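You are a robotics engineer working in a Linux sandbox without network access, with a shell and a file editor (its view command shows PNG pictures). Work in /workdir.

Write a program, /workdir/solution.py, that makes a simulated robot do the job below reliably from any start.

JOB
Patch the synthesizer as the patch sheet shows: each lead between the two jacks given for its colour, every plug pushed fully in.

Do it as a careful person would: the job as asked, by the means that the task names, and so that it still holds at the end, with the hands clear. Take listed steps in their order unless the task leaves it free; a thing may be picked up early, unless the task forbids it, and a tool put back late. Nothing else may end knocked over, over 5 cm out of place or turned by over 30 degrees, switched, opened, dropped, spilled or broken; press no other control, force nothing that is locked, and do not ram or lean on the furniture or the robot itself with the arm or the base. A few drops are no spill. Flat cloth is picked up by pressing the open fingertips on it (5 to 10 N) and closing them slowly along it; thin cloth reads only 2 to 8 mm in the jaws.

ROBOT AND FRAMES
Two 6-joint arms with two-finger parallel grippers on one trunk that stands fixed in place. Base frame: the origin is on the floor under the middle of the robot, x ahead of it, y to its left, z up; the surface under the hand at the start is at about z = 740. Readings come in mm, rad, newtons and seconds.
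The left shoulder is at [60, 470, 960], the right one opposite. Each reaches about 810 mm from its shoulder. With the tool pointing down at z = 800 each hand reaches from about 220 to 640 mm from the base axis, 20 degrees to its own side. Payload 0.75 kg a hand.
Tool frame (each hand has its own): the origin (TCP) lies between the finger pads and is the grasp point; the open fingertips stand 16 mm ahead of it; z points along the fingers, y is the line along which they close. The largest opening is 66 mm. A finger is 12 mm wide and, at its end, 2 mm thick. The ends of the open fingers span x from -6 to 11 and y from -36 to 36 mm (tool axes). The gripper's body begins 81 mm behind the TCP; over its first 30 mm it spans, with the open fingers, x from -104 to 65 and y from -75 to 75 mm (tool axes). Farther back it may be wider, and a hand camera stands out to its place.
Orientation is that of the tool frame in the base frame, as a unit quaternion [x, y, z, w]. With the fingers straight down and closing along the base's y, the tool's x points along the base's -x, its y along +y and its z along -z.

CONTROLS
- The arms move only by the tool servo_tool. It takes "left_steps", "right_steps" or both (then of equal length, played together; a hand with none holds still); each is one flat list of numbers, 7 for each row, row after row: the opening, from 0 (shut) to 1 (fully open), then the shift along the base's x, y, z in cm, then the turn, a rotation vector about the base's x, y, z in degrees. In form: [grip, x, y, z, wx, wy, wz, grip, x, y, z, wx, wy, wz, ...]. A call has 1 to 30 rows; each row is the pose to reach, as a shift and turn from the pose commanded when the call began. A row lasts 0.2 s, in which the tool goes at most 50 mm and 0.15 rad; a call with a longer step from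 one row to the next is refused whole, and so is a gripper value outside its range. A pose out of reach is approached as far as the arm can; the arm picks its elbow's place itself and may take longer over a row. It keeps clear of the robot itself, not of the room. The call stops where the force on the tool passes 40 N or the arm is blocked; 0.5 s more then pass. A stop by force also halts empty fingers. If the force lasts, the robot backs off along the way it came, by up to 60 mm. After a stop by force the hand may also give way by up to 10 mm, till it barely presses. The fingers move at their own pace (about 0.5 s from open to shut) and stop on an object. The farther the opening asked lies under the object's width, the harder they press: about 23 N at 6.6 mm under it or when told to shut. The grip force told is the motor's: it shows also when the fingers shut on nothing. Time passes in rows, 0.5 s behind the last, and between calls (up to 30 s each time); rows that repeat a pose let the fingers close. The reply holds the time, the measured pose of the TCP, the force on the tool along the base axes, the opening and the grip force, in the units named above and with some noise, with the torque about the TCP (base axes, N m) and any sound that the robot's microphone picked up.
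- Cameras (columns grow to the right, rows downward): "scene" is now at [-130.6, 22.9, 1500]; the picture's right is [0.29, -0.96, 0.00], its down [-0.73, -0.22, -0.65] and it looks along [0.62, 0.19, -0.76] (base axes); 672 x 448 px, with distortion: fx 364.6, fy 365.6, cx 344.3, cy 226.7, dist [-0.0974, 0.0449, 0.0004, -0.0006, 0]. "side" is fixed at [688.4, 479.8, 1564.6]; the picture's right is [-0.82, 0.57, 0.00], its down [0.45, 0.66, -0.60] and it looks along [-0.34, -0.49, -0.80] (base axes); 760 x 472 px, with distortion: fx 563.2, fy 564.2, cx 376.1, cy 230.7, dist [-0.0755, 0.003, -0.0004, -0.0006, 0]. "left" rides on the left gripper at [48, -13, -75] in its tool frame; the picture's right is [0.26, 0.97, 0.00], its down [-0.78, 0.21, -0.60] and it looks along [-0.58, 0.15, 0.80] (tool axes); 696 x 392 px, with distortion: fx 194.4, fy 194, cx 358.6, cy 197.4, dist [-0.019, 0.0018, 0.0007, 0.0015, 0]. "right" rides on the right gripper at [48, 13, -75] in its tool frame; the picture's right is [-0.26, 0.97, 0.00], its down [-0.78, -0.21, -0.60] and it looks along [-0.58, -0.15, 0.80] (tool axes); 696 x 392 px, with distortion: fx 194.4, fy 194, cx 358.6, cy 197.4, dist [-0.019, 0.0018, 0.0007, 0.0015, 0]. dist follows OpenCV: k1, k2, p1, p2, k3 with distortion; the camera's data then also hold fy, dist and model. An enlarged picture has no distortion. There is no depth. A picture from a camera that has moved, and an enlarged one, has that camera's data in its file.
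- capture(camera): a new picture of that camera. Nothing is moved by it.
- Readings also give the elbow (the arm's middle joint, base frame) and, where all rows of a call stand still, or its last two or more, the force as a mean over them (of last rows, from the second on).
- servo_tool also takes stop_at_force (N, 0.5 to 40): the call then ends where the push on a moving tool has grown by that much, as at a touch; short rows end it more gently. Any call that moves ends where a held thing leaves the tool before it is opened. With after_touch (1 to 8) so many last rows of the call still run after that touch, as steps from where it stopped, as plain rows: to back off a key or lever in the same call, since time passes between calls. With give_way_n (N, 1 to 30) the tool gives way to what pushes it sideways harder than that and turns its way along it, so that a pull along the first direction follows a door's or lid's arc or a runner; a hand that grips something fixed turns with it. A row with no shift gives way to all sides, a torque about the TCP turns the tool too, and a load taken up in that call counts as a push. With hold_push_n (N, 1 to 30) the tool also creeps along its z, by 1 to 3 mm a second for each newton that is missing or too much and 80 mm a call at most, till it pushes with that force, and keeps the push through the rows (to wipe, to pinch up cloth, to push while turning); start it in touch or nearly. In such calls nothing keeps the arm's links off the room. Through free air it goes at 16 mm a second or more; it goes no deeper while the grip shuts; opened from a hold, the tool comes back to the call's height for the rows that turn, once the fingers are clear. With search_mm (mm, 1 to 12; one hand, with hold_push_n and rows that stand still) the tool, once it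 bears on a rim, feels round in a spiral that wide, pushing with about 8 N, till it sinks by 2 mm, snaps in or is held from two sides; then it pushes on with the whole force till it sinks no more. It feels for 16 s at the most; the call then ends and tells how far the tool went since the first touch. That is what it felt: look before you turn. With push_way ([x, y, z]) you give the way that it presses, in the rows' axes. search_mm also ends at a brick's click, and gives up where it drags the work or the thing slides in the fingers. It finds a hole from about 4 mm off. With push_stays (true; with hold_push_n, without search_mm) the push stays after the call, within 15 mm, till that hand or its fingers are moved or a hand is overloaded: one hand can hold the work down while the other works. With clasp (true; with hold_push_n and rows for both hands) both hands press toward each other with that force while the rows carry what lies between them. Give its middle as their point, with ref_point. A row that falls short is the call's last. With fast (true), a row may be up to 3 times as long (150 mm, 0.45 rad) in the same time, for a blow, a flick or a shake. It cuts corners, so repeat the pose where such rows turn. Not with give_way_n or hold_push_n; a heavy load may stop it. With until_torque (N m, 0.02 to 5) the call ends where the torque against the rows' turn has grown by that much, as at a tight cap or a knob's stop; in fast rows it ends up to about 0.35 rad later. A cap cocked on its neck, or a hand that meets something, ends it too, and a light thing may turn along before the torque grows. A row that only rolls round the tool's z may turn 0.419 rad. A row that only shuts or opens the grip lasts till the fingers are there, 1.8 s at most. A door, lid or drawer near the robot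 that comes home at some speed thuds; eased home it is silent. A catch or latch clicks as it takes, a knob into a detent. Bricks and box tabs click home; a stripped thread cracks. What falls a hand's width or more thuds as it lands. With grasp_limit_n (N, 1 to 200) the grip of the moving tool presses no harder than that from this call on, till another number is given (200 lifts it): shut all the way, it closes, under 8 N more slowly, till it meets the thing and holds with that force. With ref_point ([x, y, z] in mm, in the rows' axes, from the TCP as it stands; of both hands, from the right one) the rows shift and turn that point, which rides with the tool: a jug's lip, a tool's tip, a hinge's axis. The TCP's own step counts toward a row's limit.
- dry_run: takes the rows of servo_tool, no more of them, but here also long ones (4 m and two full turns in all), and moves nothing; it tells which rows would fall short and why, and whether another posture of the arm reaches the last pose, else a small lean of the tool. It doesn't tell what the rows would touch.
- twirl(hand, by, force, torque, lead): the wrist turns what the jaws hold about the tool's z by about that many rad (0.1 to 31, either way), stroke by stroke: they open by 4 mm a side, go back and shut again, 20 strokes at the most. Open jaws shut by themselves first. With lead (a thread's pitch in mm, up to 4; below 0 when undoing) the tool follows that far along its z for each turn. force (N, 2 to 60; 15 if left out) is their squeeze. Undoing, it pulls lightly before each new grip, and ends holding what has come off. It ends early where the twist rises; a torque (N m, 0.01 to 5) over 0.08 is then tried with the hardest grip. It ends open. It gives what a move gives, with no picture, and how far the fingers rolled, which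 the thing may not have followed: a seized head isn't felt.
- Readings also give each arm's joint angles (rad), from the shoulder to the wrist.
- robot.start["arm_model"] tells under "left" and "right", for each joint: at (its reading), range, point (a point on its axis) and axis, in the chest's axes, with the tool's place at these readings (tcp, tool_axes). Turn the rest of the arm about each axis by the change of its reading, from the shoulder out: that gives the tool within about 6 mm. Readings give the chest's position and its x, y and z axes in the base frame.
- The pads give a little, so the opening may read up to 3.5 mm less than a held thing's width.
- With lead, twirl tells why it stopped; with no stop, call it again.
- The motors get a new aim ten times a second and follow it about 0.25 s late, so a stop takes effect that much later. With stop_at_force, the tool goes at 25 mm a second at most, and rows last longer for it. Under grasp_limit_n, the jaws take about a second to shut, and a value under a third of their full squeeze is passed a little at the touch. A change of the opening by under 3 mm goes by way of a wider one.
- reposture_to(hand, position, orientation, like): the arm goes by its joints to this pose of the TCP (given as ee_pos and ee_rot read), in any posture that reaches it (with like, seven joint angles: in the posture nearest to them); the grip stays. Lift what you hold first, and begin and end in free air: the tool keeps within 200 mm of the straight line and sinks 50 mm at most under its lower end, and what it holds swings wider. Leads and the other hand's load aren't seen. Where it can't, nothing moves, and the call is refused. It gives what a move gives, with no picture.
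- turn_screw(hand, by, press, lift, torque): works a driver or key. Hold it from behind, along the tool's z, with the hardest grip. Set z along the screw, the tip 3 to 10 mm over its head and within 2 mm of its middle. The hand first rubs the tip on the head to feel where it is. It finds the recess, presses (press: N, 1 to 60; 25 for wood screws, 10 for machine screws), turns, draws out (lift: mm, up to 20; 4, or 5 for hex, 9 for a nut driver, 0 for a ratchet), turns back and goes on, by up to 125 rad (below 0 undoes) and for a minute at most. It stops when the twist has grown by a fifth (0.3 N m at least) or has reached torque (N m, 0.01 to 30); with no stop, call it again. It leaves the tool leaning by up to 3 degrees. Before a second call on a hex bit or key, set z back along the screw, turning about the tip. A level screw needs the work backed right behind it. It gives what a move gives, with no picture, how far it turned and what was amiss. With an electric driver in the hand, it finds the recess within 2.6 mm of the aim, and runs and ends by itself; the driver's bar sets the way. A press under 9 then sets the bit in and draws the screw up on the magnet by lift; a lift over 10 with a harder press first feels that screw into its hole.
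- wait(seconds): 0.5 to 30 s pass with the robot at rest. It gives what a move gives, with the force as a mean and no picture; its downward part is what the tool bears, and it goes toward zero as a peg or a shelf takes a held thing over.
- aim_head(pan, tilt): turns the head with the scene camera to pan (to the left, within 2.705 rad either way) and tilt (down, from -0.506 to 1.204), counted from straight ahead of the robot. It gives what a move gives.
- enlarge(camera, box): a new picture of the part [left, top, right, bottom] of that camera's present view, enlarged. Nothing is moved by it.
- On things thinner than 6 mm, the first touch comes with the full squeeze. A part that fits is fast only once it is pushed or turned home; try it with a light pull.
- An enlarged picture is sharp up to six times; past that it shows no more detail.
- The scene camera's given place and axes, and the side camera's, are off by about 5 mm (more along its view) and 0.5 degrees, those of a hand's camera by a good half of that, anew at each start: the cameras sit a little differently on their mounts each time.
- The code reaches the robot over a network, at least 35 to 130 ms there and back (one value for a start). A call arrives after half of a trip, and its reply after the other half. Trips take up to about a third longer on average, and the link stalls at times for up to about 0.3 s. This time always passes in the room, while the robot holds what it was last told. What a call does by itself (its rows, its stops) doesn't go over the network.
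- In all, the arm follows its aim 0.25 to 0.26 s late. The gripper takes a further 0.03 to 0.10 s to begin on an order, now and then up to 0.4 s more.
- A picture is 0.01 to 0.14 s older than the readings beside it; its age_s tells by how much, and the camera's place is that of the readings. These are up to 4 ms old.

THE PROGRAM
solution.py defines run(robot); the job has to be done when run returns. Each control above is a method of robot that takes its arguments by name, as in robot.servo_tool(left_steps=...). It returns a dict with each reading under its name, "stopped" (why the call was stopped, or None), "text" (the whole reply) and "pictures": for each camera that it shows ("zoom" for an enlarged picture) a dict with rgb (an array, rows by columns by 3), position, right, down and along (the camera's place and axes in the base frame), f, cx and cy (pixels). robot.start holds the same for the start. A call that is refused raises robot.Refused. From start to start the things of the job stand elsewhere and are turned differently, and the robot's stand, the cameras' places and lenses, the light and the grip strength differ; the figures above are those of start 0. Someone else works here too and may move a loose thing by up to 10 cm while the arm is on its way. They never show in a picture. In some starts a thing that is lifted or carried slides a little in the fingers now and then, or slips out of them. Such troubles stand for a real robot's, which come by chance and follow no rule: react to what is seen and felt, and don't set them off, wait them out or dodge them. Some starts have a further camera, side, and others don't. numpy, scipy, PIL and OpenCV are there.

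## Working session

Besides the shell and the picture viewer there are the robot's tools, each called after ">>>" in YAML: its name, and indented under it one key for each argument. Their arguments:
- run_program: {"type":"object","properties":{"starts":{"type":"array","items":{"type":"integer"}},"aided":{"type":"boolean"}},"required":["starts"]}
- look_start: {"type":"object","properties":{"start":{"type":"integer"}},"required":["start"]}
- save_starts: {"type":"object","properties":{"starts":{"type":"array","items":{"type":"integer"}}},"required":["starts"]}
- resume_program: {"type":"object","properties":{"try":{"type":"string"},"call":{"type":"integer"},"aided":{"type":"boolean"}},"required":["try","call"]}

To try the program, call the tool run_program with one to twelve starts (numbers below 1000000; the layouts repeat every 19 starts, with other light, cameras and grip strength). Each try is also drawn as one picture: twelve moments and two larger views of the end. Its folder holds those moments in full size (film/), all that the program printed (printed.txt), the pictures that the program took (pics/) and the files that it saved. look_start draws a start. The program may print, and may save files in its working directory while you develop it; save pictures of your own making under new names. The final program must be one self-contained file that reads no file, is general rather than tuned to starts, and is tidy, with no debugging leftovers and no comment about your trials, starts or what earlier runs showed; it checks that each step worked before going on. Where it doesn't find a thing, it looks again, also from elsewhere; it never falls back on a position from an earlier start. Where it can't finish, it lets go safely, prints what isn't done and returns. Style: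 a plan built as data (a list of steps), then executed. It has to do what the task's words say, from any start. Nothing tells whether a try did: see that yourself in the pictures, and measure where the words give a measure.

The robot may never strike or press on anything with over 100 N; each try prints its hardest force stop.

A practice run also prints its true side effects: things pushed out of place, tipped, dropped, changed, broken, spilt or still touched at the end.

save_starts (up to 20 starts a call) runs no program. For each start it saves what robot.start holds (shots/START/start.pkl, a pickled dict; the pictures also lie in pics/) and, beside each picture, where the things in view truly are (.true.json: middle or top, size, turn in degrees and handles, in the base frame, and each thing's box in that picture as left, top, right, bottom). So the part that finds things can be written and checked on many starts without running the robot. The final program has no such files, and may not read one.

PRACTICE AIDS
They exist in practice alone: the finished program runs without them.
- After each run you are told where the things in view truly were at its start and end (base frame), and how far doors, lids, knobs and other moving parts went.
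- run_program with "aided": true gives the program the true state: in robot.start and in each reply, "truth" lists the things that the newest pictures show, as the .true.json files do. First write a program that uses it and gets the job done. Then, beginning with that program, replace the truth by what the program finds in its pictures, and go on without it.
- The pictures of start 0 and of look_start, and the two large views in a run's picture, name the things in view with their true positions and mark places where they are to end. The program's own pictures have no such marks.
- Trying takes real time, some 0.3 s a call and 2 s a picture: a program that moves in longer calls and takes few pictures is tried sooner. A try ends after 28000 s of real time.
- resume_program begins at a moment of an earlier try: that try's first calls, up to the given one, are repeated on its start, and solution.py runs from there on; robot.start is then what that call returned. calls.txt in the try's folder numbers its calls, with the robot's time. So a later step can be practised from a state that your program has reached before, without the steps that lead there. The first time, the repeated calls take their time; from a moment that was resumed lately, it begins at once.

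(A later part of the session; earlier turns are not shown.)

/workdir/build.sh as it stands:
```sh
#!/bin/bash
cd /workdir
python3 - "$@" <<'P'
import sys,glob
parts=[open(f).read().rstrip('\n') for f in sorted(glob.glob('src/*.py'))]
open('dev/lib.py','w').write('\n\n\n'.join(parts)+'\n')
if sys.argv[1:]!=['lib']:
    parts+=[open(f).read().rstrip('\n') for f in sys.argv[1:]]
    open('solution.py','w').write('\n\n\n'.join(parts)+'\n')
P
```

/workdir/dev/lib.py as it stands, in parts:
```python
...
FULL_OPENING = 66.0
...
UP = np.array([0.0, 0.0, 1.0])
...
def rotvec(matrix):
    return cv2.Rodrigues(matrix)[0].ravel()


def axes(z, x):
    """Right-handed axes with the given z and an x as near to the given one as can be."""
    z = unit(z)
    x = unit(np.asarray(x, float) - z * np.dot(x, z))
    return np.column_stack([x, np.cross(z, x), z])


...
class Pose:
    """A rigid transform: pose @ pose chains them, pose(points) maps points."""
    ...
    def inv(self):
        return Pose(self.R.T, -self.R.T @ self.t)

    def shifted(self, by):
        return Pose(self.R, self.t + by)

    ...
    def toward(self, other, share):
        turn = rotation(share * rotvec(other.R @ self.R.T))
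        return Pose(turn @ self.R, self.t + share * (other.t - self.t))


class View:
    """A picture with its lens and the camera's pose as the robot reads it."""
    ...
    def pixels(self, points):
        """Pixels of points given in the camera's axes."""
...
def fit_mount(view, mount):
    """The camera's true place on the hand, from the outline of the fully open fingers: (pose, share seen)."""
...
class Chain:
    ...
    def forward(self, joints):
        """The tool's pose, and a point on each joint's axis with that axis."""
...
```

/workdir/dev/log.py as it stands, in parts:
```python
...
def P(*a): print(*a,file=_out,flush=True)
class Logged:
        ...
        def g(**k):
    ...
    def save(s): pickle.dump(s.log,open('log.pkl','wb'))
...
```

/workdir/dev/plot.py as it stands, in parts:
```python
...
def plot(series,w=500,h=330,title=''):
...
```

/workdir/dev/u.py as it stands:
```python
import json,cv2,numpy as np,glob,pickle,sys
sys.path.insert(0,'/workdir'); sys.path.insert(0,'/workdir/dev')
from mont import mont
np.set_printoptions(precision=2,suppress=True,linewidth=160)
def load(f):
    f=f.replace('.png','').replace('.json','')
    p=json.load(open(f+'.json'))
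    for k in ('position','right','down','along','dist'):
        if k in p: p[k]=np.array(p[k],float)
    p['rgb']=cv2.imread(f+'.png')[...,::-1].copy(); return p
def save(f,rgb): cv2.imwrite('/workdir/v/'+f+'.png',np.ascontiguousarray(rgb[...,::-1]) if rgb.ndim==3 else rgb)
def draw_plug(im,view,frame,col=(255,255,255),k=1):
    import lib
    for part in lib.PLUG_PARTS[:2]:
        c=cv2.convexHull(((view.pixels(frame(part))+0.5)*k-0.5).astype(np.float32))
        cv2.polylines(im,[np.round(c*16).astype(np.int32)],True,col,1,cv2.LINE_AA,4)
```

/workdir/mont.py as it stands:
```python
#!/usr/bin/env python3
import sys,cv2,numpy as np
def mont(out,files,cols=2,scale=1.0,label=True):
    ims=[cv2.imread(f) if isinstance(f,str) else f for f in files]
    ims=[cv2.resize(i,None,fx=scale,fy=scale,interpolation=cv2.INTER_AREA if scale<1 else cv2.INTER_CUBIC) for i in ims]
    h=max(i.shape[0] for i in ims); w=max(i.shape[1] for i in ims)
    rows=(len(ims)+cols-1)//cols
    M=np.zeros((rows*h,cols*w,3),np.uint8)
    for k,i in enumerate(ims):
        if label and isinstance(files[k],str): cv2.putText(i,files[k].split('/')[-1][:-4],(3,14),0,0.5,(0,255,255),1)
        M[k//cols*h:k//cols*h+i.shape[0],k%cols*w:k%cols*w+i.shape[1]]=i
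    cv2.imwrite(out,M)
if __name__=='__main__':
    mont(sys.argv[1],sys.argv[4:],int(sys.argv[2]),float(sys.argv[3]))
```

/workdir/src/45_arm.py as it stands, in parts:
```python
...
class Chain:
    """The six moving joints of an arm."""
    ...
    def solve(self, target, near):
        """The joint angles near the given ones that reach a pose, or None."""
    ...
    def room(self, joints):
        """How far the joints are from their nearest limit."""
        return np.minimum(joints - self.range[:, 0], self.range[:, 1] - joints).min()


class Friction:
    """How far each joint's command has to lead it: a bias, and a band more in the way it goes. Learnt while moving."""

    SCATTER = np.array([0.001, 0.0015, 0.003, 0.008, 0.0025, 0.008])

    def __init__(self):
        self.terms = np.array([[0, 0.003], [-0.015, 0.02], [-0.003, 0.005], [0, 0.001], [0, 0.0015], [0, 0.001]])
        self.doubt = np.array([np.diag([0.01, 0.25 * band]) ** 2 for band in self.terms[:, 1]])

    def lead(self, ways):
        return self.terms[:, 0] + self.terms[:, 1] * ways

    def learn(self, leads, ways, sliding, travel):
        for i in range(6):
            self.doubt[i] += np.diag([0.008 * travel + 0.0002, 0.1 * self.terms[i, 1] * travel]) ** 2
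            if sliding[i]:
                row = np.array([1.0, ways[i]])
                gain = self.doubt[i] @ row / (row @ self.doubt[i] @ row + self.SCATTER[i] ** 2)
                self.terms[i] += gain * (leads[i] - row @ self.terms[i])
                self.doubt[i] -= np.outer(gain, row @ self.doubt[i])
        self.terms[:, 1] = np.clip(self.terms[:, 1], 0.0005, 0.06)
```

```bash
cd /workdir; d=$(ls -d runs/* | tail -1); sed -n '/lifted/,$p' $d/out.txt | grep -v '^left_\|^right_\|^chest\|^head' | cut -c1-420
```

```text
20 lifted t 22.8 [295.27 314.12 800.83] F [ 0.2  0.  -1.6] g 9.9 22.9
21  plug in tool [-3.08  1.73 10.54] phi 56.5 y -1.1 misfit 0.27 [18.46  0.41] [([299.0, 328.0, 795.0], 8.0, 91), ([349.0, 334.0, 746.0], 7.0, 90)]
0.897960953732152 [ 0.62 -0.04  0.23]
23 over t 28.6 [447.08 133.91 848.98] F [-0.3  1.4  0.6] g 9.9 22.8
24  loc 87 tip [-74.56 -36.4   24.4 ] now [-74.29 -33.28  23.79] [-1.  -2.4] phi 57.9 [-1.43  0.63  4.34] 0.48 [([461.0, 126.0, 841.0], 73.0, 1), ([380.0, 208.0, 756.0], 23.0, 53)]
25   to 0 0 8 at [ 2.74 -0.67  8.01] F [ 1.8 -1.4 -0.9]
26  loc 79 tip [-80.8  -34.95   8.  ] now [-80.31 -32.07   7.1 ] [-0.39 -5.43] phi 60.8 [-1.83  0.67  5.6 ] 0.48 [([462.0, 133.0, 825.0], 73.0, 1), ([379.0, 207.0, 756.0], 27.0, 52)]
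27   to 0 0 8 at [-0.11 -1.    7.8 ] F [ 0.  -0.4 -1.7]
28   to 0 0 5 at [ 0.19 -0.09  5.09] F [-0.7  0.4 -0.5]
29   to 0 0 3 at [-0.02 -0.17  1.93] F [-0.5  1.  -1. ]
30   to 0 0 2 at [ 0.32 -0.41  1.97] F [0.6 0.5 0. ]
31   to 0 0 1 at [ 0.38 -0.79  1.2 ] F [0.2 0.5 1.1]
32   to 0 0 0 at [ 0.65 -0.61 -1.15] F [ 1.5 -0.9  0.4]
33   to 0 0 -1 at [-0.84  0.38 -0.26] F [ 0.2 -0.2 -0.8]
34   to 0 0 -3 at [ 0.22  0.86 -0.73] F [-0.8  0.6  2. ]
35   to 0 0 -6 at [-0.   -0.13 -2.52] F [-2.4  2.5  1. ]
36  loc 67 tip [-83.89 -34.45  -2.82] now [-83.58 -29.98  -3.83] [-0.54 -3.5 ] phi 58.7 [-2.08  0.86  5.97] 0.38 [([463.0, 136.0, 814.0], 74.0, 0), ([378.0, 202.0, 756.0], 43.0, 52)]
37   to 0 0 3 at [ 1.18 -0.51  4.43] F [ 0.5 -1.2 -0.8]
38   to 0 1.5 8 at [0.06 0.73 7.22] F [-1.3 -0.1 -1.8]
39   to 0 1.5 5 at [-1.6   2.27  4.84] F [-1.5  1.1  0. ]
40   to 0 1.5 3 at [1.2  0.66 3.32] F [ 1.1 -2.3  0.7]
41   to 0 1.5 2 at [-0.51  1.52  2.78] F [ 0.5 -0.4 -0.2]
42   to 0 1.5 1 at [0.02 1.44 1.06] F [-1.3 -0.3 -0.1]
43   to 0 1.5 0 at [0.35 1.6  0.68] F [ 0.2 -0.1  0.1]
44   to 0 1.5 -1 at [-0.02  1.58 -0.19] F [ 0.4 -0.3  1. ]
45   to 0 1.5 -3 at [-0.07  1.76 -0.37] F [-1.  -0.5  1.6]
46   to 0 1.5 -6 at [ 1.13  2.5  -0.07] F [-0.7 -1.2  2.9]
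47  loc 74 tip [-83.07 -31.63  -0.27] now [-82.9  -27.09  -1.22] [-0.8  -2.61] phi 58.2 [-2.    0.85  5.77] 0.32 [([465.0, 136.0, 817.0], 73.0, 0), ([378.0, 202.0, 756.0], 42.0, 51)]
48   to 0 1.5 3 at [1.22 1.72 6.04] F [-0.8 -0.8 -1.1]
49   to 0 -1.5 8 at [ 0.95 -0.16  9.98] F [ 0.1 -0.8 -1. ]
50   to 0 -1.5 5 at [ 1.69 -1.4   6.58] F [ 0.4 -1.   0. ]
51   to 0 -1.5 3 at [-2.28 -2.59  1.73] F [-0.1  0.9  0.6]
52   to 0 -1.5 2 at [-0.39 -1.2   1.47] F [0.9 0.  0.2]
53   to 0 -1.5 1 at [-2.   -2.55 -0.35] F [-0.6  0.   0.6]
54   to 0 -1.5 0 at [-0.84 -2.19 -0.29] F [-1.5  1.2  0.8]
55   to 0 -1.5 -1 at [-0.34 -0.95 -1.89] F [ 0.8  0.3 -0.7]
56   to 0 -1.5 -3 at [-0.19 -0.87 -2.1 ] F [ 2.1 -1.   0.4]
57   to 0 -1.5 -6 at [ 0.42 -0.14 -4.33] F [-3.6  4.1 -0.9]
58  loc 65 tip [-83.58 -34.33  -4.15] now [-83.66 -29.26  -5.04] [-1.03 -1.63] phi 57.1 [-2.03  0.96  5.65] 0.39 [([463.0, 136.0, 813.0], 73.0, 1), ([378.0, 202.0, 756.0], 42.0, 51)]
59   to 0 -1.5 3 at [ 1.85 -1.38  3.46] F [ 1.8 -1.2 -1.3]
60   to 1.5 0 8 at [ 2.95 -0.72  8.57] F [ 0.9 -0.2 -0.3]
61   to 1.5 0 5 at [ 1.71 -0.41  3.55] F [ 0.3 -0.6  1.5]
62   to 1.5 0 3 at [1.23 0.2  0.82] F [ 0.7 -0.6  0.1]
63   to 1.5 0 2 at [1.11 0.55 2.86] F [ 1.2 -0.8 -1.2]
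64   to 1.5 0 1 at [ 1.49 -1.09  0.19] F [-0.8  1.6 -0.7]
65   to 1.5 0 0 at [ 1.75 -0.23 -0.07] F [-0.1  0.2  0.9]
66   to 1.5 0 -1 at [2.33 0.   0.04] F [-0.6  0.   1.4]
67   to 1.5 0 -3 at [4.44 1.   0.59] F [-0.1  0.4  0.2]
68   to 1.5 0 -6 at [ 4.29  1.21 -0.08] F [ 1.2 -2.3  6.1]
69  loc 72 tip [-79.84 -32.63  -0.19] now [-79.72 -27.87  -1.21] [-1.17 -2.88] phi 58.8 [-2.18  0.94  6.25] 0.34 [([464.0, 132.0, 817.0], 73.0, 0), ([378.0, 202.0, 756.0], 42.0, 51)]
70   to 1.5 0 3 at [ 0.95 -0.59  2.52] F [-0.9 -0.4 -1.7]
71   to 0 3 8 at [0.6 3.  8.2] F [ 0.6 -1.3 -1.1]
72   to 0 3 5 at [-0.52  3.86  5.09] F [-0.9  0.8  0.6]
73   to 0 3 3 at [1.06 4.3  3.35] F [0.5 0.6 0. ]
74   to 0 3 2 at [-1.4   2.4   1.11] F [-0.4  2.  -0.1]
75   to 0 3 1 at [-1.07  2.22  0.57] F [-0.8  0.2  0. ]
76   to 0 3 0 at [0.98 2.41 1.09] F [-0.1  0.2 -0.4]
77   to 0 3 -1 at [0.79 2.77 0.25] F [-0.7  1.3 -0.4]
78   to 0 3 -3 at [ 1.08  2.59 -0.19] F [-1.2  0.2  3.3]
79   to 0 3 -6 at [ 2.35  3.39 -0.23] F [-0.8  0.4  4.1]
80  loc 72 tip [-81.46 -30.37  -0.12] now [-81.25 -25.46  -1.09] [-0.3 -2.1] phi 57.7 [-2.06  0.87  5.86] 0.34 [([467.0, 134.0, 817.0], 73.0, 0), ([378.0, 202.0, 756.0], 43.0, 51)]
81   to 0 3 3 at [1.02 2.87 4.67] F [-0.2 -0.6 -0.9]
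82   to 2.5 0 8 at [ 3.72 -0.34  8.82] F [ 0.7  0.  -0.5]
83   to 2.5 0 4 at [ 3.23 -0.28  5.14] F [-0.9  0.4 -0.3]
84   to 2.5 0 1 at [2.5  0.16 0.2 ] F [ 0.2 -0.9  0. ]
85  loc 79 tip [-81.85 -33.77  -0.  ] now [-81.7  -28.91  -0.97] [-1.01 -2.2 ] phi 57.4 [-1.97  0.87  5.67] 0.33 [([463.0, 134.0, 817.0], 73.0, 1), ([378.0, 202.0, 756.0], 42.0, 52)]
    86 servo_tool ['the left tool went since the first touch: [2.5, 2.7, -9.7]', 'stopped in row 3 (left hand): it sank and bears again, or is held from two sides; the commanded pose is now the measured one']
stopped in row 3 (left hand): it sank and bears again, or is held from two sides; the commanded pose is now the measured one [  1.03   6.59 -10.08] [-6.   3.5  4.5] 126.5
time: 126.5
87  loc 59 tip [-81.83 -28.12  -9.59] now [-82.31 -22.62  -8.27] [-2.29 -2.75] phi 61.0 [-4.88  0.89  6.51] 0.33 [([467.0, 135.0, 809.0], 74.0, 13), ([377.0, 196.0, 756.0], 61.0, 51)]
cmd [454.1  143.54 814.57] [454.1  143.54 814.57]
89   back [ 1.24  4.84 -9.15] [ 4.6 -4.  -4.3]
90   back [ 1.25  3.71 -2.88] [ 1.3 -3.8 -2.1]
91   back [1.25 4.07 7.21] [ 1.  -1.7 -2.8]
92   back [ 1.39  3.9  18.05] [ 1.  -1.8 -1.6]
93   re [-2.23  1.59 14.42]
94   to 0 -3 8 at [-0.51 -2.43  8.89] F [ 0.  -1.1 -1. ]
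95   to 0 -3 4 at [ 1.28 -4.08  6.01] F [ 1.4 -1.5 -0.8]
96   to 0 -3 1 at [ 0.61 -3.44  2.12] F [-1.9  2.4  1.2]
97  loc 78 tip [-84.39 -36.8    1.89] now [-85.07 -33.31   2.78] [-2.59 -7.06] phi 62.2 [-3.85  1.13  5.44] 0.31 [([460.0, 137.0, 821.0], 70.0, 10), ([377.0, 195.0, 756.0], 49.0, 51)]
    98 servo_tool ['the left tool went since the first touch: [-0.7, 0.4, -18.3]', 'stopped in row 3 (left hand): it sank and bears again, or is held from two sides; the commanded pose is now the measured one']
stopped in row 3 (left hand): it sank and bears again, or is held from two sides; the commanded pose is now the measured one [  1.13   0.52 -20.51] [ 0.2 -0.8  1.2] 153.7
time: 153.7
99  loc 47 tip [-80.8  -34.89 -20.08] now [-76.75  13.25 -19.08] [-2.4  10.43] phi 48.7 [-23.36   5.31  37.51] 0.49 [([461.0, 135.0, 802.0], 76.0, 68), ([374.0, 186.0, 755.0], 101.0, 54)]
cmd [447.88 144.36 803.94] [447.88 144.36 803.94]
101   back [  1.35  -1.93 -20.04] [ 1.7 -2.  -2.2]
102   back [  2.05  -1.79 -10.65] [ 1.2 -2.5 -2.6]
103   back [ 1.84 -2.16 -0.5 ] [ 1.7 -2.6 -2.5]
104   back [ 1.54 -2.5   8.73] [ 1.6 -1.  -2.1]
105   re [-1.93 -4.47  5.26]
106   to -2 2 8 at [-1.41  1.64  7.53] F [-0.2 -0.3 -1.1]
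107   to -2 2 4 at [-2.4   1.6   2.75] F [ 0.4 -1.9 -0.4]
108   to -2 2 1 at [-2.2   2.09 -0.02] F [ 0.3 -0.7  0.1]
109  loc 80 tip [-88.09 -30.64  -0.46] now [-87.63   4.04  -1.37] [ -9.61 -10.55] phi 67.7 [-20.88   5.06  33.99] 0.52 [([466.0, 140.0, 822.0], 77.0, 71), ([374.0, 184.0, 755.0], 107.0, 55)]
    110 servo_tool ['the left tool went since the first touch: [10.5, 7.3, -0.1]']
None [ -9.11  16.13 -20.45] [-3.7  4.5  8.8] 177.9
time: 177.9
111  loc 47 tip [-92.13 -18.63 -20.53] now [-89.58  16.44 -21.12] [-5.76 -9.13] phi 66.7 [-20.93   4.4   34.47] 0.49 [([477.0, 146.0, 802.0], 77.0, 70), ([374.0, 181.0, 754.0], 128.0, 57)]
cmd [456.3  145.31 836.43] [463.85 154.43 804.1 ]
113   back [ -8.43  14.65 -20.39] [ 1.5 -0.7  4.9]
114   back [-10.18  12.13 -19.99] [ 2.  -1.6 -0.6]
115   back [-10.11  10.47 -14.35] [ 2.8 -1.7 -2.2]
116   back [-9.39 10.56 -3.98] [ 2.4 -2.7 -2.5]
117   re [-14.01   7.89  -7.92]
```

```bash
cd /workdir; python3 - <<'E'
s=open('src/45_arm.py').read()
s=s[:s.index('class Friction')].rstrip()+'\n'
open('src/45_arm.py','w').write(s)
E
cat > src/50_hand.py <<'E'
# ---------------------------------------------------------------- the hands

def enlarged(robot, camera, size, middle, zoom):
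    """A new picture round a pixel of a camera's view."""
    extent = np.round(size / zoom)
    corner = np.clip(np.round(np.ravel(middle) - extent / 2), 0, size - extent)
    reply = robot.enlarge(camera=camera, box=[int(n) for n in (*corner, *(corner + extent))])
    return View(reply["pictures"]["zoom"])


def rows_through(targets, pace, turn=0.12):
    """Poses along straight lines through the targets, without the first, at most pace mm and turn rad apart."""
    poses = []
    for a, b in zip(targets, targets[1:]):
        count = int(max(np.linalg.norm(b.t - a.t) / pace, np.linalg.norm(rotvec(b.R @ a.R.T)) / turn)) + 1
        poses += [a.toward(b, (i + 1) / count) for i in range(count)]
    return poses


class Hand:
    """One arm with its gripper and camera. Its poses are those that the motors read.

    A joint sticks until its aim leads it by its friction band, so the hand keeps
    track of where in that band each aim lies, and takes up the slack as it sets off.
    """

    BANDS = np.array([0.003, 0.02, 0.005, 0.0, 0.0, 0.0])

    def __init__(self, robot, name):
        self.robot, self.name = robot, name
        self.side = 1 if name == "left" else -1
        self.chain = Chain(robot.start, name)
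        self.take(robot.start)
        self.aim, self.lead = self.joints, np.zeros(6)
        self.lens = View(robot.start["pictures"][name])
        self.read_mount = self.pose.inv() @ self.lens.pose
        self.mount, self.mount_seen = fit_mount(self.lens, self.read_mount)
        self.grip = FULL_OPENING

    def take(self, reply):
        """Takes in a reply's readings; the finer reading of the tool's place sharpens the joint angles."""
        self.reply = reply
        coarse = self.reading("joint angles")[self.chain.moving]
        read = Pose(Rotation.from_quat(self.reading("ee_rot")).as_matrix(), self.reading("ee_pos"))
        miss, J = self.chain.miss(coarse, read)
        self.joints = coarse + np.linalg.solve(J.T @ J + 100 ** 2 * np.eye(6), J.T @ miss)
        self.pose = self.chain.pose(self.joints)
        self.opening = float(self.reading("grip_width"))

    def reading(self, what):
        return np.array(self.reply[f"{self.name}_{what}"], float)

    def send(self, aims, **options):
        """Gives the joints these aims, one to a row. Returns why the arm stopped, or None."""
        command = self.chain.pose(self.aim)
        poses = rows_through([command, *map(self.chain.pose, aims)], 48, 0.145)
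        for part in np.array_split(poses, -(-len(poses) // 30)):
            rows = [[self.grip / FULL_OPENING, *(pose.t - command.t) / 10, *np.degrees(rotvec(pose.R @ command.R.T))]
                    for pose in part]
            self.take(self.robot.servo_tool(**{f"{self.name}_steps": np.ravel(rows).tolist()}, **options))
            if self.reply["stopped"]:
                self.aim, self.lead = self.joints, np.zeros(6)
                return self.reply["stopped"]
            command = part[-1]
        self.aim = aims[-1]
        return None

    def follow(self, path, grip=None, rest=1, **options):
        """Goes through joint angles. Returns why the arm stopped, or None."""
        self.grip = self.grip if grip is None else grip
        offset, lead, aims = self.aim - self.joints - self.lead, self.lead, []
        for before, joints in zip([self.joints, *path], path):
            step = joints - before
            lead = lead + KAPPA * np.minimum(np.abs(step) / 0.001, 1) * (np.sign(step) * self.BANDS - lead)
            aims.append(joints + offset + lead)
        start = self.joints
        stopped = self.send(aims + aims[-1:] * rest, **options)
        if not stopped:
            lead = np.clip(lead + path[-1] - self.joints, -self.BANDS, self.BANDS)
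            slid = (self.joints - start) * np.sign(step) > 0.1 * self.BANDS + 0.0005
            self.lead = np.where(slid, np.sign(step) * self.BANDS, lead)
        return stopped

    def line(self, targets, pace, start=None):
        """Joint angles along straight lines through the targets, or None if the arm can't follow them."""
        path = [self.joints if start is None else start]
        for pose in rows_through([self.chain.pose(path[0]), *targets], pace):
            joints = self.chain.solve(pose, path[-1])
            if joints is None or self.chain.room(joints) < 0:
                return None
            path.append(joints)
        return path[1:]

    def move(self, *targets, grip=None, pace=30.0, **options):
        path = self.line(targets, pace)
        return "out of reach" if path is None else self.follow(path, grip, **options)

    def shift(self, by, pace=4.0, **options):
        return self.move(self.pose.shifted(by), pace=pace, **options)

    def set_grip(self, grip, rows=3):
        self.grip = grip
        return self.send([self.aim] * rows)

    def look(self, point, zoom):
        """An enlarged picture round a point given in the tool's axes."""
        return enlarged(self.robot, self.name, self.lens.size, self.lens.pixels(self.mount.inv()(point)), zoom)
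E
cat > dev/e4.py <<'E'
KAPPA=0.7
def run(robot):
    global KAPPA
    robot=Logged(robot); D=[]; rng=np.random.default_rng(1)
    H=[Hand(robot,'left'),Hand(robot,'right')]
    def park(h): h.move(Pose(axes(-UP,[-1,0,0]),[300,420*h.side,1000]))
    park(H[1])
    for h in H:
        T0=Pose(axes([0.80,-0.2*h.side,-0.57],-UP),[480,50*h.side,890])
        for KAPPA,B in ((0.7,[.003,.02,.005]),(0.7,[.0015,.02,.002]),(0.7,[.003,.0,.005])):
            h.BANDS=np.r_[B,0,0,0]; h.lead=np.clip(h.lead,-h.BANDS,h.BANDS)
            P(h.name,KAPPA,B,h.move(T0,grip=0),h.pose.t-T0.t,np.degrees(rotvec(h.pose.R@T0.R.T)))
            h.move(T0.shifted([0,0,-15])); P(h.pose.t-T0.t+[0,0,15])
            E=[]
            for k in range(5):
                t=T0.t+[*rng.normal(size=2)*1.5,-18-3*k]; e=[]
                for i in range(5): h.shift(t-h.pose.t); e.append(h.pose.t-t)
                e=np.array(e); P('  ',np.hypot(e[:,0],e[:,1]),e[:,2])
        park(h)
    robot.save()
E
./build.sh dev/log.py dev/e4.py
```

```text
(no output)
```

>>> run_program:
  starts: [1]
  aided: true

```text
start 1: the program ran to its end; ended at 184 s after 165 calls; force stops 0; side effects: none; picture: runs/013_start1/film.png
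truly, at the start (base frame, mm): red patch lead middle [357.0, 65.0, 742.0]; red plug middle [389.0, 153.0, 745.0], turned -34.0 degrees; red plug middle [426.0, 129.0, 745.0], turned -34.0 degrees; blue patch lead middle [317.0, 26.0, 744.0]; blue plug middle [272.0, 109.0, 745.0], turned 15.0 degrees; blue plug middle [315.0, 120.0, 746.0], turned 14.0 degrees; yellow patch lead middle [385.0, -110.0, 742.0]; yellow plug middle [435.0, -190.0, 745.0], turned -161.0 degrees; yellow plug middle [394.0, -204.0, 745.0], turned -161.0 degrees; green patch lead middle [586.0, -274.0, 742.0]; green plug middle [498.0, -308.0, 745.0], turned 98.0 degrees; green plug middle [492.0, -264.0, 745.0], turned 98.0 degrees; purple patch lead middle [267.0, -155.0, 742.0]; purple plug middle [310.0, -239.0, 745.0], turned -166.0 degrees; purple plug middle [268.0, -249.0, 745.0], turned -166.0 degrees; brown mailer left inner wall middle [380.0, -388.0, 741.0], turned to 0.0 degrees (shut 90.0, open 0.0)
truly, at the end (base frame, mm): red patch lead middle [357.0, 65.0, 742.0]; red plug middle [389.0, 153.0, 745.0], turned -34.0 degrees; red plug middle [426.0, 129.0, 745.0], turned -34.0 degrees; blue patch lead middle [317.0, 26.0, 744.0]; blue plug middle [272.0, 109.0, 745.0], turned 15.0 degrees; blue plug middle [315.0, 120.0, 746.0], turned 14.0 degrees; yellow patch lead middle [385.0, -110.0, 742.0]; yellow plug middle [435.0, -190.0, 745.0], turned -161.0 degrees; yellow plug middle [394.0, -204.0, 745.0], turned -161.0 degrees; green patch lead middle [586.0, -274.0, 742.0]; green plug middle [498.0, -308.0, 745.0], turned 98.0 degrees; green plug middle [492.0, -264.0, 745.0], turned 98.0 degrees; purple patch lead middle [267.0, -155.0, 742.0]; purple plug middle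 [310.0, -239.0, 745.0], turned -166.0 degrees; purple plug middle [268.0, -249.0, 745.0], turned -166.0 degrees; brown mailer left front ear middle [306.0, -448.0, 741.0], turned to -0.0 degrees (shut 90.0, open 0.0)
truly, parts that move: brown mailer left inner wall turns from 90 (shut) to 0 (open) degrees: 0 at the start, 0 to 0 on the way, 0 at the end; brown mailer left front ear turns from 90 (shut) to 0 (open) degrees: -0 at the start, -0 to -0 on the way, -0 at the end; lfo knob turns from 0 (shut) to 270 (open) degrees: 135 at the start, 135 to 135 on the way, 135 at the end
```

```bash
cd /workdir; d=$(ls -d runs/* | tail -1); cat $d/out.txt
```

```text
left 0.7 [0.003, 0.02, 0.005] None [-2.35  4.24 -7.4 ] [ 1.01  0.72 -0.69]
[-1.13  1.17 -2.13]
   [1.27 1.26 1.84 1.35 0.84] [ 0.81  0.    0.2   0.14 -0.94]
   [1.16 1.47 0.89 0.75 0.66] [ 2.5   1.42  0.48 -0.43 -0.48]
   [0.18 0.34 1.1  1.58 0.47] [ 1.1   0.4  -1.46 -1.83 -0.15]
   [1.64 0.43 0.52 0.39 1.08] [ 2.42  0.25 -0.07 -0.44 -0.84]
   [1.   0.43 0.8  1.22 1.4 ] [ 2.93  1.75  0.18  0.8  -0.24]
left 0.7 [0.0015, 0.02, 0.002] None [-2.25  1.29 -9.18] [ 0.81  0.85 -0.25]
[ 1.35 -1.6  11.08]
   [1.26 0.61 0.01 1.14 1.88] [ 1.95  0.42 -1.17 -1.22 -2.07]
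   [1.52 0.42 1.27 1.32 0.86] [1.1  2.09 2.33 1.49 0.85]
   [0.35 1.33 1.21 0.85 0.83] [-1.86 -2.31 -2.25 -1.7  -1.39]
   [0.61 0.86 1.92 0.85 0.6 ] [ 3.36  3.24  3.43 -0.04 -1.85]
   [0.39 0.59 0.94 0.76 0.65] [ 1.26  0.18 -0.56 -0.37 -0.36]
left 0.7 [0.003, 0.0, 0.005] None [ -2.87   1.55 -25.82] [ 1.89  1.38 -0.37]
[ 1.01 -0.16  1.44]
   [1.22 1.91 3.28 3.05 3.22] [5.63 5.82 6.99 5.03 3.37]
   [3.35 2.1  1.64 1.23 0.61] [ 1.03 -0.77 -1.85 -1.3  -1.32]
   [1.92 1.58 1.51 1.19 1.1 ] [ 1.75 -0.54 -0.93 -0.47  0.65]
   [1.21 0.13 0.2  0.57 1.11] [ 3.26 -0.1  -0.46 -0.8  -0.88]
   [0.91 0.73 0.62 1.14 0.92] [ 0.88 -0.6  -0.5   1.35  0.78]
right 0.7 [0.003, 0.02, 0.005] None [ -4.    -2.9  -22.44] [-1.5   1.18  0.68]
[ 0.09 -0.15 -0.76]
   [2.   2.35 0.55 0.6  0.25] [ 2.67  1.39 -2.45 -2.19 -2.03]
   [1.52 1.14 0.18 0.65 0.55] [ 1.65 -0.03  0.4   0.58 -0.94]
   [1.05 1.03 1.2  0.88 0.38] [ 3.3   0.04 -2.17 -0.66 -0.51]
   [0.56 0.44 0.3  0.48 0.19] [ 0.37  0.71  0.78 -0.09  0.27]
   [0.7  0.14 0.77 0.39 0.69] [ 1.    0.33 -0.46  0.37  0.98]
right 0.7 [0.0015, 0.02, 0.002] None [ -2.34  -1.   -10.61] [-1.13  0.75  0.36]
[0.23 1.19 8.7 ]
   [1.73 1.45 1.59 1.99 2.46] [ 3.96 -0.96 -2.03  0.59  1.76]
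   [0.74 1.41 0.6  0.35 0.09] [ 0.5  -2.44 -1.81 -1.49 -0.81]
   [1.09 0.4  0.61 0.53 0.86] [ 4.46  3.05  0.81 -0.66 -1.23]
   [1.11 0.92 0.57 1.13 1.54] [ 1.48  0.7  -0.44 -1.69 -2.08]
   [1.27 2.12 3.33 1.82 1.48] [ 4.28  1.98  3.37 -1.98 -1.43]
right 0.7 [0.003, 0.0, 0.005] None [-0.42  1.17 -2.37] [-0.    0.05  0.36]
[ 1.51  2.39 15.92]
   [1.47 0.64 0.15 0.08 0.1 ] [ 9.89  0.5  -0.11 -0.24 -0.38]
   [0.45 0.13 0.02 0.53 1.67] [ 1.97 -1.4  -1.6  -2.51 -3.81]
   [0.31 0.11 0.11 0.69 0.86] [-0.27 -0.05  0.04  0.46  0.84]
   [0.9  0.49 0.31 0.65 0.61] [ 2.68  0.62 -0.48  0.01  0.28]
   [1.01 0.68 1.12 0.7  0.4 ] [ 0.54 -0.97 -1.86 -0.09 -1.01]
```

```bash
cd /workdir; cat > dev/e5.py <<'E'
KAPPA=0.7
def run(robot):
    robot=Logged(robot); D={}; rng=np.random.default_rng(2)
    H=[Hand(robot,'left'),Hand(robot,'right')]
    def park(h): h.move(Pose(axes(-UP,[-1,0,0]),[300,420*h.side,1000]))
    park(H[1])
    for h in H:
        D[h.name]=d=[]; q0=np.array([0.8,0.2,1.5,0,1.4,0.8])
        while len(d)<45:
            q=rng.uniform([0.3,-0.4,1.0,-1.7,0.3,-1],[1.3,0.8,2.4,1.7,1.7,2]); T=h.chain.pose(q)
            if not(900<T.t[2]<1000 and 260<T.t[0]<520 and T.t[1]*h.side>-100 and T.R[2,2]<-0.4): continue
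            def go(q):
                n=int(np.abs(q-h.aim).max()/0.08)+2
                r=h.send(list(np.linspace(h.aim,q,n)[1:])+[q]*2)
                if r: P(r)
                d.append((h.aim.copy(),h.joints.copy(),h.reading('force')))
            h.send(list(np.linspace(h.aim,(h.aim+q)/2-[0,0.2,0,0,0,0],12)[1:])); d.append((h.aim.copy(),h.joints.copy(),None))
            go(q); s=rng.choice([-1,1],6)*[.03,.07,.05,.08,.04,.05]; go(q+s); go(q)
        h.send(list(np.linspace(h.aim,q0,25)[1:])); park(h)
    pickle.dump((D,{k:v for k,v in robot.start.items() if k!='pictures'}),open('D.pkl','wb')); robot.save()
E
./build.sh dev/log.py dev/e5.py
```

```text
(no output)
```

>>> run_program:
  starts: [1,2,3]
  aided: true

```text
start 1: the program ran to its end; ended at 224 s after 101 calls; force stops 0; side effects: none; picture: runs/014_start1/film.png
truly, at the start (base frame, mm): red patch lead middle [357.0, 65.0, 742.0]; red plug middle [389.0, 153.0, 745.0], turned -34.0 degrees; red plug middle [426.0, 129.0, 745.0], turned -34.0 degrees; blue patch lead middle [317.0, 26.0, 744.0]; blue plug middle [272.0, 109.0, 745.0], turned 15.0 degrees; blue plug middle [315.0, 120.0, 746.0], turned 14.0 degrees; yellow patch lead middle [385.0, -110.0, 742.0]; yellow plug middle [435.0, -190.0, 745.0], turned -161.0 degrees; yellow plug middle [394.0, -204.0, 745.0], turned -161.0 degrees; green patch lead middle [586.0, -274.0, 742.0]; green plug middle [498.0, -308.0, 745.0], turned 98.0 degrees; green plug middle [492.0, -264.0, 745.0], turned 98.0 degrees; purple patch lead middle [267.0, -155.0, 742.0]; purple plug middle [310.0, -239.0, 745.0], turned -166.0 degrees; purple plug middle [268.0, -249.0, 745.0], turned -166.0 degrees; brown mailer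 left inner wall middle [380.0, -388.0, 741.0], turned to 0.0 degrees (shut 90.0, open 0.0)
truly, at the end (base frame, mm): red patch lead middle [357.0, 65.0, 742.0]; red plug middle [389.0, 153.0, 745.0], turned -34.0 degrees; red plug middle [426.0, 129.0, 745.0], turned -34.0 degrees; blue patch lead middle [317.0, 26.0, 744.0]; blue plug middle [272.0, 109.0, 745.0], turned 15.0 degrees; blue plug middle [315.0, 120.0, 746.0], turned 14.0 degrees; yellow patch lead middle [385.0, -110.0, 742.0]; yellow plug middle [435.0, -190.0, 745.0], turned -161.0 degrees; yellow plug middle [394.0, -204.0, 745.0], turned -161.0 degrees; green patch lead middle [586.0, -274.0, 742.0]; green plug middle [498.0, -308.0, 745.0], turned 98.0 degrees; green plug middle [492.0, -264.0, 745.0], turned 98.0 degrees; purple patch lead middle [267.0, -155.0, 742.0]; purple plug middle [310.0, -239.0, 745.0], turned -166.0 degrees; purple plug middle [268.0, -249.0, 745.0], turned -166.0 degrees; brown mailer left front ear middle [306.0, -448.0, 741.0], turned to -0.0 degrees (shut 90.0, open 0.0)
truly, parts that move: brown mailer left inner wall turns from 90 (shut) to 0 (open) degrees: 0 at the start, 0 to 0 on the way, 0 at the end; brown mailer left front ear turns from 90 (shut) to 0 (open) degrees: -0 at the start, -0 to -0 on the way, -0 at the end; lfo knob turns from 0 (shut) to 270 (open) degrees: 135 at the start, 135 to 135 on the way, 135 at the end; oscillator knob turns from 0 (shut) to 270 (open) degrees: 135 at the start, 135 to 135 on the way, 135 at the end; clock knob turns from 0 (shut) to 270 (open) degrees: 135 at the start, 135 to 135 on the way, 135 at the end; filter knob turns from 0 (shut) to 270 (open) degrees: 135 at the start, 135 to 135 on the way, 135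 at the end; amp knob turns from 0 (shut) to 270 (open) degrees: 135 at the start, 135 to 135 on the way, 135 at the end; brown mailer left back ear turns from 90 (shut) to 0 (open) degrees: 0 at the start, 0 to 0 on the way, 0 at the end

start 2: the program ran to its end; ended at 220 s after 101 calls; force stops 0; side effects: none; picture: runs/014_start2/film.png
truly, at the start (base frame, mm): red patch lead middle [354.0, 95.0, 742.0]; red plug middle [318.0, 182.0, 745.0], turned 9.0 degrees; red plug middle [361.0, 189.0, 745.0], turned 9.0 degrees; blue patch lead middle [235.0, 62.0, 742.0]; blue plug middle [212.0, 157.0, 745.0], turned 4.0 degrees; blue plug middle [253.0, 152.0, 745.0], turned 3.0 degrees; yellow patch lead middle [349.0, -68.0, 742.0]; yellow plug middle [356.0, -162.0, 745.0], turned 171.0 degrees; yellow plug middle [312.0, -155.0, 745.0], turned 171.0 degrees; green patch lead middle [480.0, -249.0, 742.0]; green plug middle [388.0, -228.0, 745.0], turned 64.0 degrees; green plug middle [408.0, -189.0, 745.0], turned 64.0 degrees; purple patch lead middle [290.0, 23.0, 742.0]; purple plug middle [290.0, -70.0, 745.0], turned 170.0 degrees; purple plug middle [254.0, -63.0, 745.0], turned 170.0 degrees; clock knob middle [516.0, 182.0, 799.0], turned to 135.0 degrees (shut 0.0, open 270.0)
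truly, at the end (base frame, mm): red patch lead middle [354.0, 95.0, 742.0]; red plug middle [318.0, 182.0, 745.0], turned 9.0 degrees; red plug middle [361.0, 189.0, 745.0], turned 9.0 degrees; blue patch lead middle [235.0, 62.0, 742.0]; blue plug middle [212.0, 157.0, 745.0], turned 4.0 degrees; blue plug middle [253.0, 152.0, 745.0], turned 3.0 degrees; yellow patch lead middle [349.0, -68.0, 742.0]; yellow plug middle [356.0, -162.0, 745.0], turned 171.0 degrees; yellow plug middle [312.0, -155.0, 745.0], turned 171.0 degrees; green patch lead middle [480.0, -249.0, 742.0]; green plug middle [388.0, -228.0, 745.0], turned 64.0 degrees; green plug middle [408.0, -189.0, 745.0], turned 64.0 degrees; purple patch lead middle [290.0, 23.0, 742.0]; purple plug middle [290.0, -70.0, 745.0], turned 170.0 degrees; purple plug middle [254.0, -63.0, 745.0], turned 170.0 degrees; white knob middle [330.0, 438.0, 748.0], turned -90.0 degrees
truly, parts that move: clock knob turns from 0 (shut) to 270 (open) degrees: 135 at the start, 135 to 135 on the way, 135 at the end; oscillator knob turns from 0 (shut) to 270 (open) degrees: 135 at the start, 135 to 135 on the way, 135 at the end; envelope knob turns from 0 (shut) to 270 (open) degrees: 135 at the start, 135 to 135 on the way, 135 at the end; filter knob turns from 0 (shut) to 270 (open) degrees: 135 at the start, 135 to 135 on the way, 135 at the end; brown mailer left back ear turns from 90 (shut) to 0 (open) degrees: 0 at the start, 0 to 0 on the way, 0 at the end; amp knob turns from 0 (shut) to 270 (open) degrees: 135 at the start, 135 to 135 on the way, 135 at the end; brown mailer left inner wall turns from 90 (shut) to 0 (open) degrees: 0 at the start, 0 to 0 on the way, 0 at the end; brown mailer left outer wall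 turns from 90 (shut) to 0 (open) degrees: -0 at the start, -0 to -0 on the way, -0 at the end

start 3: the program ran to its end; ended at 218 s after 101 calls; force stops 0; side effects: none; picture: runs/014_start3/film.png
truly, at the start (base frame, mm): red patch lead middle [312.0, -62.0, 744.0]; red plug middle [324.0, 28.0, 746.0], turned -24.0 degrees; red plug middle [367.0, 18.0, 745.0], turned -20.0 degrees; blue patch lead middle [296.0, -17.0, 742.0]; blue plug middle [244.0, 56.0, 745.0], turned 18.0 degrees; blue plug middle [281.0, 81.0, 745.0], turned 21.0 degrees; yellow patch lead middle [350.0, -191.0, 742.0]; yellow plug middle [360.0, -284.0, 745.0], turned 173.0 degrees; yellow plug middle [316.0, -279.0, 745.0], turned 173.0 degrees; green patch lead middle [491.0, -313.0, 742.0]; green plug middle [433.0, -387.0, 745.0], turned 128.0 degrees; green plug middle [405.0, -353.0, 745.0], turned 128.0 degrees; purple patch lead middle [255.0, -114.0, 744.0]; purple plug middle [291.0, -195.0, 746.0], turned -172.0 degrees; purple plug middle [246.0, -213.0, 745.0], turned -175.0 degrees; lfo knob middle [535.0, 22.0, 799.0], turned to 135.0 degrees (shut 0.0, open 270.0)
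truly, at the end (base frame, mm): red patch lead middle [312.0, -62.0, 744.0]; red plug middle [324.0, 28.0, 746.0], turned -24.0 degrees; red plug middle [367.0, 18.0, 745.0], turned -20.0 degrees; blue patch lead middle [296.0, -17.0, 742.0]; blue plug middle [244.0, 56.0, 745.0], turned 18.0 degrees; blue plug middle [281.0, 81.0, 745.0], turned 21.0 degrees; yellow patch lead middle [350.0, -191.0, 742.0]; yellow plug middle [360.0, -284.0, 745.0], turned 173.0 degrees; yellow plug middle [316.0, -279.0, 745.0], turned 173.0 degrees; green patch lead middle [491.0, -313.0, 742.0]; green plug middle [433.0, -387.0, 745.0], turned 128.0 degrees; green plug middle [405.0, -353.0, 745.0], turned 128.0 degrees; purple patch lead middle [255.0, -114.0, 744.0]; purple plug middle [291.0, -195.0, 746.0], turned -172.0 degrees; purple plug middle [246.0, -213.0, 745.0], turned -175.0 degrees; brown mailer left inner wall middle [330.0, -439.0, 741.0], turned to 0.0 degrees (shut 90.0, open 0.0)
truly, parts that move: lfo knob turns from 0 (shut) to 270 (open) degrees: 135 at the start, 135 to 135 on the way, 135 at the end; brown mailer left inner wall turns from 90 (shut) to 0 (open) degrees: 0 at the start, 0 to 0 on the way, 0 at the end; clock knob turns from 0 (shut) to 270 (open) degrees: 135 at the start, 135 to 135 on the way, 135 at the end; oscillator knob turns from 0 (shut) to 270 (open) degrees: 135 at the start, 135 to 135 on the way, 135 at the end; amp knob turns from 0 (shut) to 270 (open) degrees: 135 at the start, 135 to 135 on the way, 135 at the end; filter knob turns from 0 (shut) to 270 (open) degrees: 135 at the start, 135 to 135 on the way, 135 at the end; brown mailer left lid wing turns from 90 (shut) to 0 (open) degrees: 0 at the start, 0 to 0 on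 the way, 0 at the end; brown mailer left back ear turns from 90 (shut) to 0 (open) degrees: 0 at the start, 0 to 0 on the way, 0 at the end
```

```bash
cd /workdir; cat runs/014*/out.txt; cat > dev/t6.py <<'E'
from u import *
from lib import *
from plot import plot
def loads(ch,q):
    T,P,A=ch.forward(q)
    masses=[(0.8,(P[1]+P[2])/2*0.4+P[2]*0.6,2),(0.8,(P[2]+P[4])/2,3),(0.9,T([-5,0,-110]),6)]
    return np.array([sum(m*np.cross(A[j],c-P[j])[2] for m,c,k in masses if j<k)*9.81e-3 for j in range(6)])
ims=[]
for f in sorted(glob.glob('runs/014*/D.pkl')):
    D,st=pickle.load(open(f,'rb'))
    for name,d in D.items():
        ch=Chain(st,name); rows=[];y=[];w=[];info=[]
        for a,b in zip(d,d[1:]):
            if b[2] is None: continue
            aim,q,_=b; way=np.sign(q-a[1]); g=loads(ch,q); Ji=np.linalg.inv(ch.miss(q,ch.pose(q))[1])
            for j in range(6):
                if abs(q[j]-a[1][j])<0.01: continue
                r=np.zeros(24); r[:6]=-Ji[j]*1000; r[6+3*j:9+3*j]=g[j],way[j],way[j]*abs(g[j]); rows.append(r); y.append((aim-q)[j]*1000); w.append(1/[1,1.5,3,8,2.5,8][j]); info.append((j,g[j],way[j]))
        A=np.array(rows);y=np.array(y);w=np.array(w);info=np.array(info)
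        x=np.linalg.solve(A.T@(A*w[:,None]**2)+1e-3*np.eye(24),A.T@(y*w*w)); res=y-A@x
        print(f,name,'ref',x[:3],x[3:6]*5,'rms',np.array([res[info[:,0]==j].std() for j in range(6)]),st[name+'_ee_rot']); print(x[6:].reshape(6,3).T)
        yy=y-A[:,:6]@x[:6]
        if len(ims)<8: ims+=[plot([(info[k,1],yy[k],'.') for s in (1,-1) for k in [(info[:,0]==j)&(info[:,2]==s)]],w=370,h=280,title=f'{name} j{j+1}') for j in (1,2,3,4)]
mont('v/a.png',ims,4)
E
python3 dev/t6.py
```

```text
runs/014_start1/D.pkl left ref [ 4.06 -3.43 11.81] [-22.24 -17.16   5.01] rms [ 7.65  4.85  9.57 27.59 10.85 33.05] [0.0, 1.0, 0.005, -0.004]
[[  0.     0.99   7.99  49.14  18.    88.64]
 [  3.03   6.36   1.83  13.87   0.56  -5.46]
 [  0.     1.97   1.46 -23.89   7.61   3.84]]
runs/014_start1/D.pkl right ref [-0.56  0.14  2.22] [4.51 6.48 2.88] rms [ 7.59  4.06  9.38 14.7   9.84 15.3 ] [-0.001, 1.0, -0.001, -0.004]
[[ 0.    0.95  1.94 -8.38 16.02 21.96]
 [ 2.17  6.07  3.17  7.5   3.72 -3.13]
 [ 0.    1.96  0.73 -6.23  0.83 15.52]]
runs/014_start2/D.pkl left ref [ 4.07 -3.47  9.55] [-17.22 -18.68   2.45] rms [ 7.    3.57 10.57 26.21 11.17 30.34] [0.0, 1.0, 0.004, -0.004]
[[  0.     0.9    7.33  43.47  14.29  83.22]
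 [  3.16  10.37   1.6   13.67   2.19  -4.61]
 [  0.     1.01   1.97 -23.98   8.86  -6.25]]
runs/014_start2/D.pkl right ref [-1.75 -0.    3.44] [ 5.94 12.83  2.97] rms [ 6.48  6.91  9.67 15.81  9.9  14.85] [-0.001, 1.0, -0.005, -0.004]
[[  0.     1.51   0.77  -9.66  31.42  -7.2 ]
 [  1.56  12.62  -1.11   7.95   0.82  -2.19]
 [  0.     0.92   3.   -11.57  12.04  13.62]]
runs/014_start3/D.pkl left ref [ 5.2  -4.79 14.96] [-26.39 -20.7    4.05] rms [ 8.2   4.81 10.6  32.05 12.11 38.31] [0.001, 1.0, 0.006, -0.004]
[[  0.     0.63   8.83  59.12  15.49 101.97]
 [  3.76   7.14   2.04   9.83  -0.33  -7.08]
 [  0.     1.76   1.61 -12.48  12.74   4.92]]
runs/014_start3/D.pkl right ref [-0.42  1.51  2.11] [6.26 3.02 2.6 ] rms [ 4.62  3.75  7.84 14.38  7.77 11.33] [0.0, 1.0, -0.003, -0.004]
[[ 0.    1.14  3.42 -9.15 18.11 12.32]
 [ 1.88  7.61  4.52  6.21  2.28 -0.13]
 [ 0.    1.72  0.23 -5.09 -0.24 14.07]]
```

View /workdir/v/a.png

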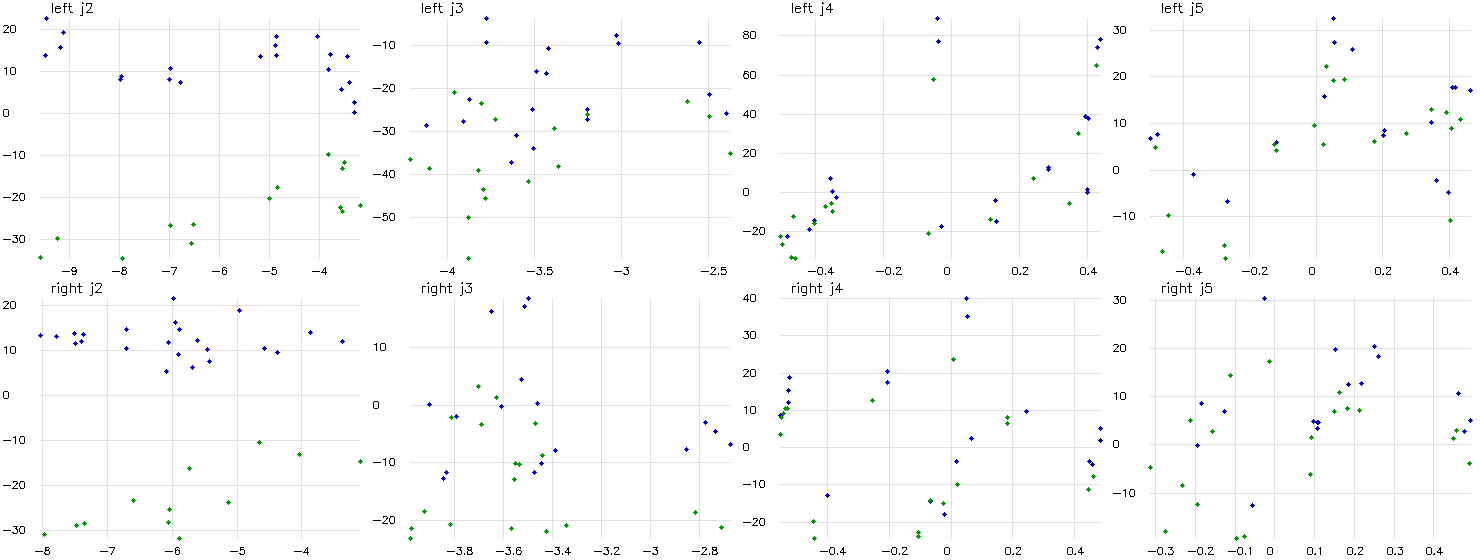

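```bash
cd /workdir; sed -i 's/Ji=np.linalg.inv(ch.miss(q,ch.pose(q))\[1\])/Ji=np.linalg.inv(ch.miss(q,ch.pose(q))[1]); Ji[:,3:]=Ji[:,3:]@ch.pose(q).R/' dev/t6.py; python3 dev/t6.py
```

```text
runs/014_start1/D.pkl left ref [-0.21  0.4   9.23] [ 17.81 -12.94   1.31] rms [2.71 2.79 3.44 3.45 4.23 5.13] [0.0, 1.0, 0.005, -0.004]
[[ 0.    3.09  1.93  9.44  5.27  7.26]
 [ 1.89  7.1   8.99  4.91  4.3   2.65]
 [ 0.    1.9  -0.74 -5.14 -4.63  1.43]]
runs/014_start1/D.pkl right ref [ 1.05 -0.14  7.12] [ -3.97 -19.61   0.01] rms [2.18 3.6  3.53 2.84 3.08 3.65] [-0.001, 1.0, -0.001, -0.004]
[[ 0.    2.79  2.24  9.82  9.31  8.41]
 [ 3.16  5.97 12.57  2.66  4.79  1.31]
 [ 0.    1.95 -2.07  1.51 -0.55  1.56]]
runs/014_start2/D.pkl left ref [ 0.4  -0.33  7.36] [ 14.17 -15.69  -0.2 ] rms [1.53 1.85 2.75 2.78 2.51 5.12] [0.0, 1.0, 0.004, -0.004]
[[ 0.    2.75  2.19  7.48  2.1   8.95]
 [ 2.1  11.36  9.17  5.42  5.57  2.81]
 [ 0.    0.91 -0.34 -6.54 -5.4  -8.88]]
runs/014_start2/D.pkl right ref [0.5  0.32 8.13] [-15.86 -15.02  -0.36] rms [1.49 2.26 2.5  2.13 2.61 3.14] [-0.001, 1.0, -0.005, -0.004]
[[ 0.    3.07  1.83  9.93  3.87 12.12]
 [ 2.26  9.17  8.95  2.83  3.02  2.61]
 [ 0.    1.43 -0.29 -0.79  5.07  3.18]]
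runs/014_start3/D.pkl left ref [-0.07 -0.08 11.55] [ 20.66 -13.81   0.6 ] rms [2.31 2.97 4.15 3.72 3.03 5.45] [0.001, 1.0, 0.006, -0.004]
[[ 0.    3.04  1.51 12.05  1.87  3.77]
 [ 2.5   8.09  9.36  3.28  3.62  1.95]
 [ 0.    1.67 -0.61  0.07 -0.61  2.32]]
runs/014_start3/D.pkl right ref [0.03 0.9  4.25] [ -6.91 -12.13  -1.76] rms [2.7  2.64 3.01 4.06 2.95 3.05] [0.0, 1.0, -0.003, -0.004]
[[ 0.    2.26  2.86  3.2   5.13  8.68]
 [ 2.53  6.83 12.1   2.62  3.42  3.16]
 [ 0.    1.83 -2.15  1.34 -3.4   5.6 ]]
```

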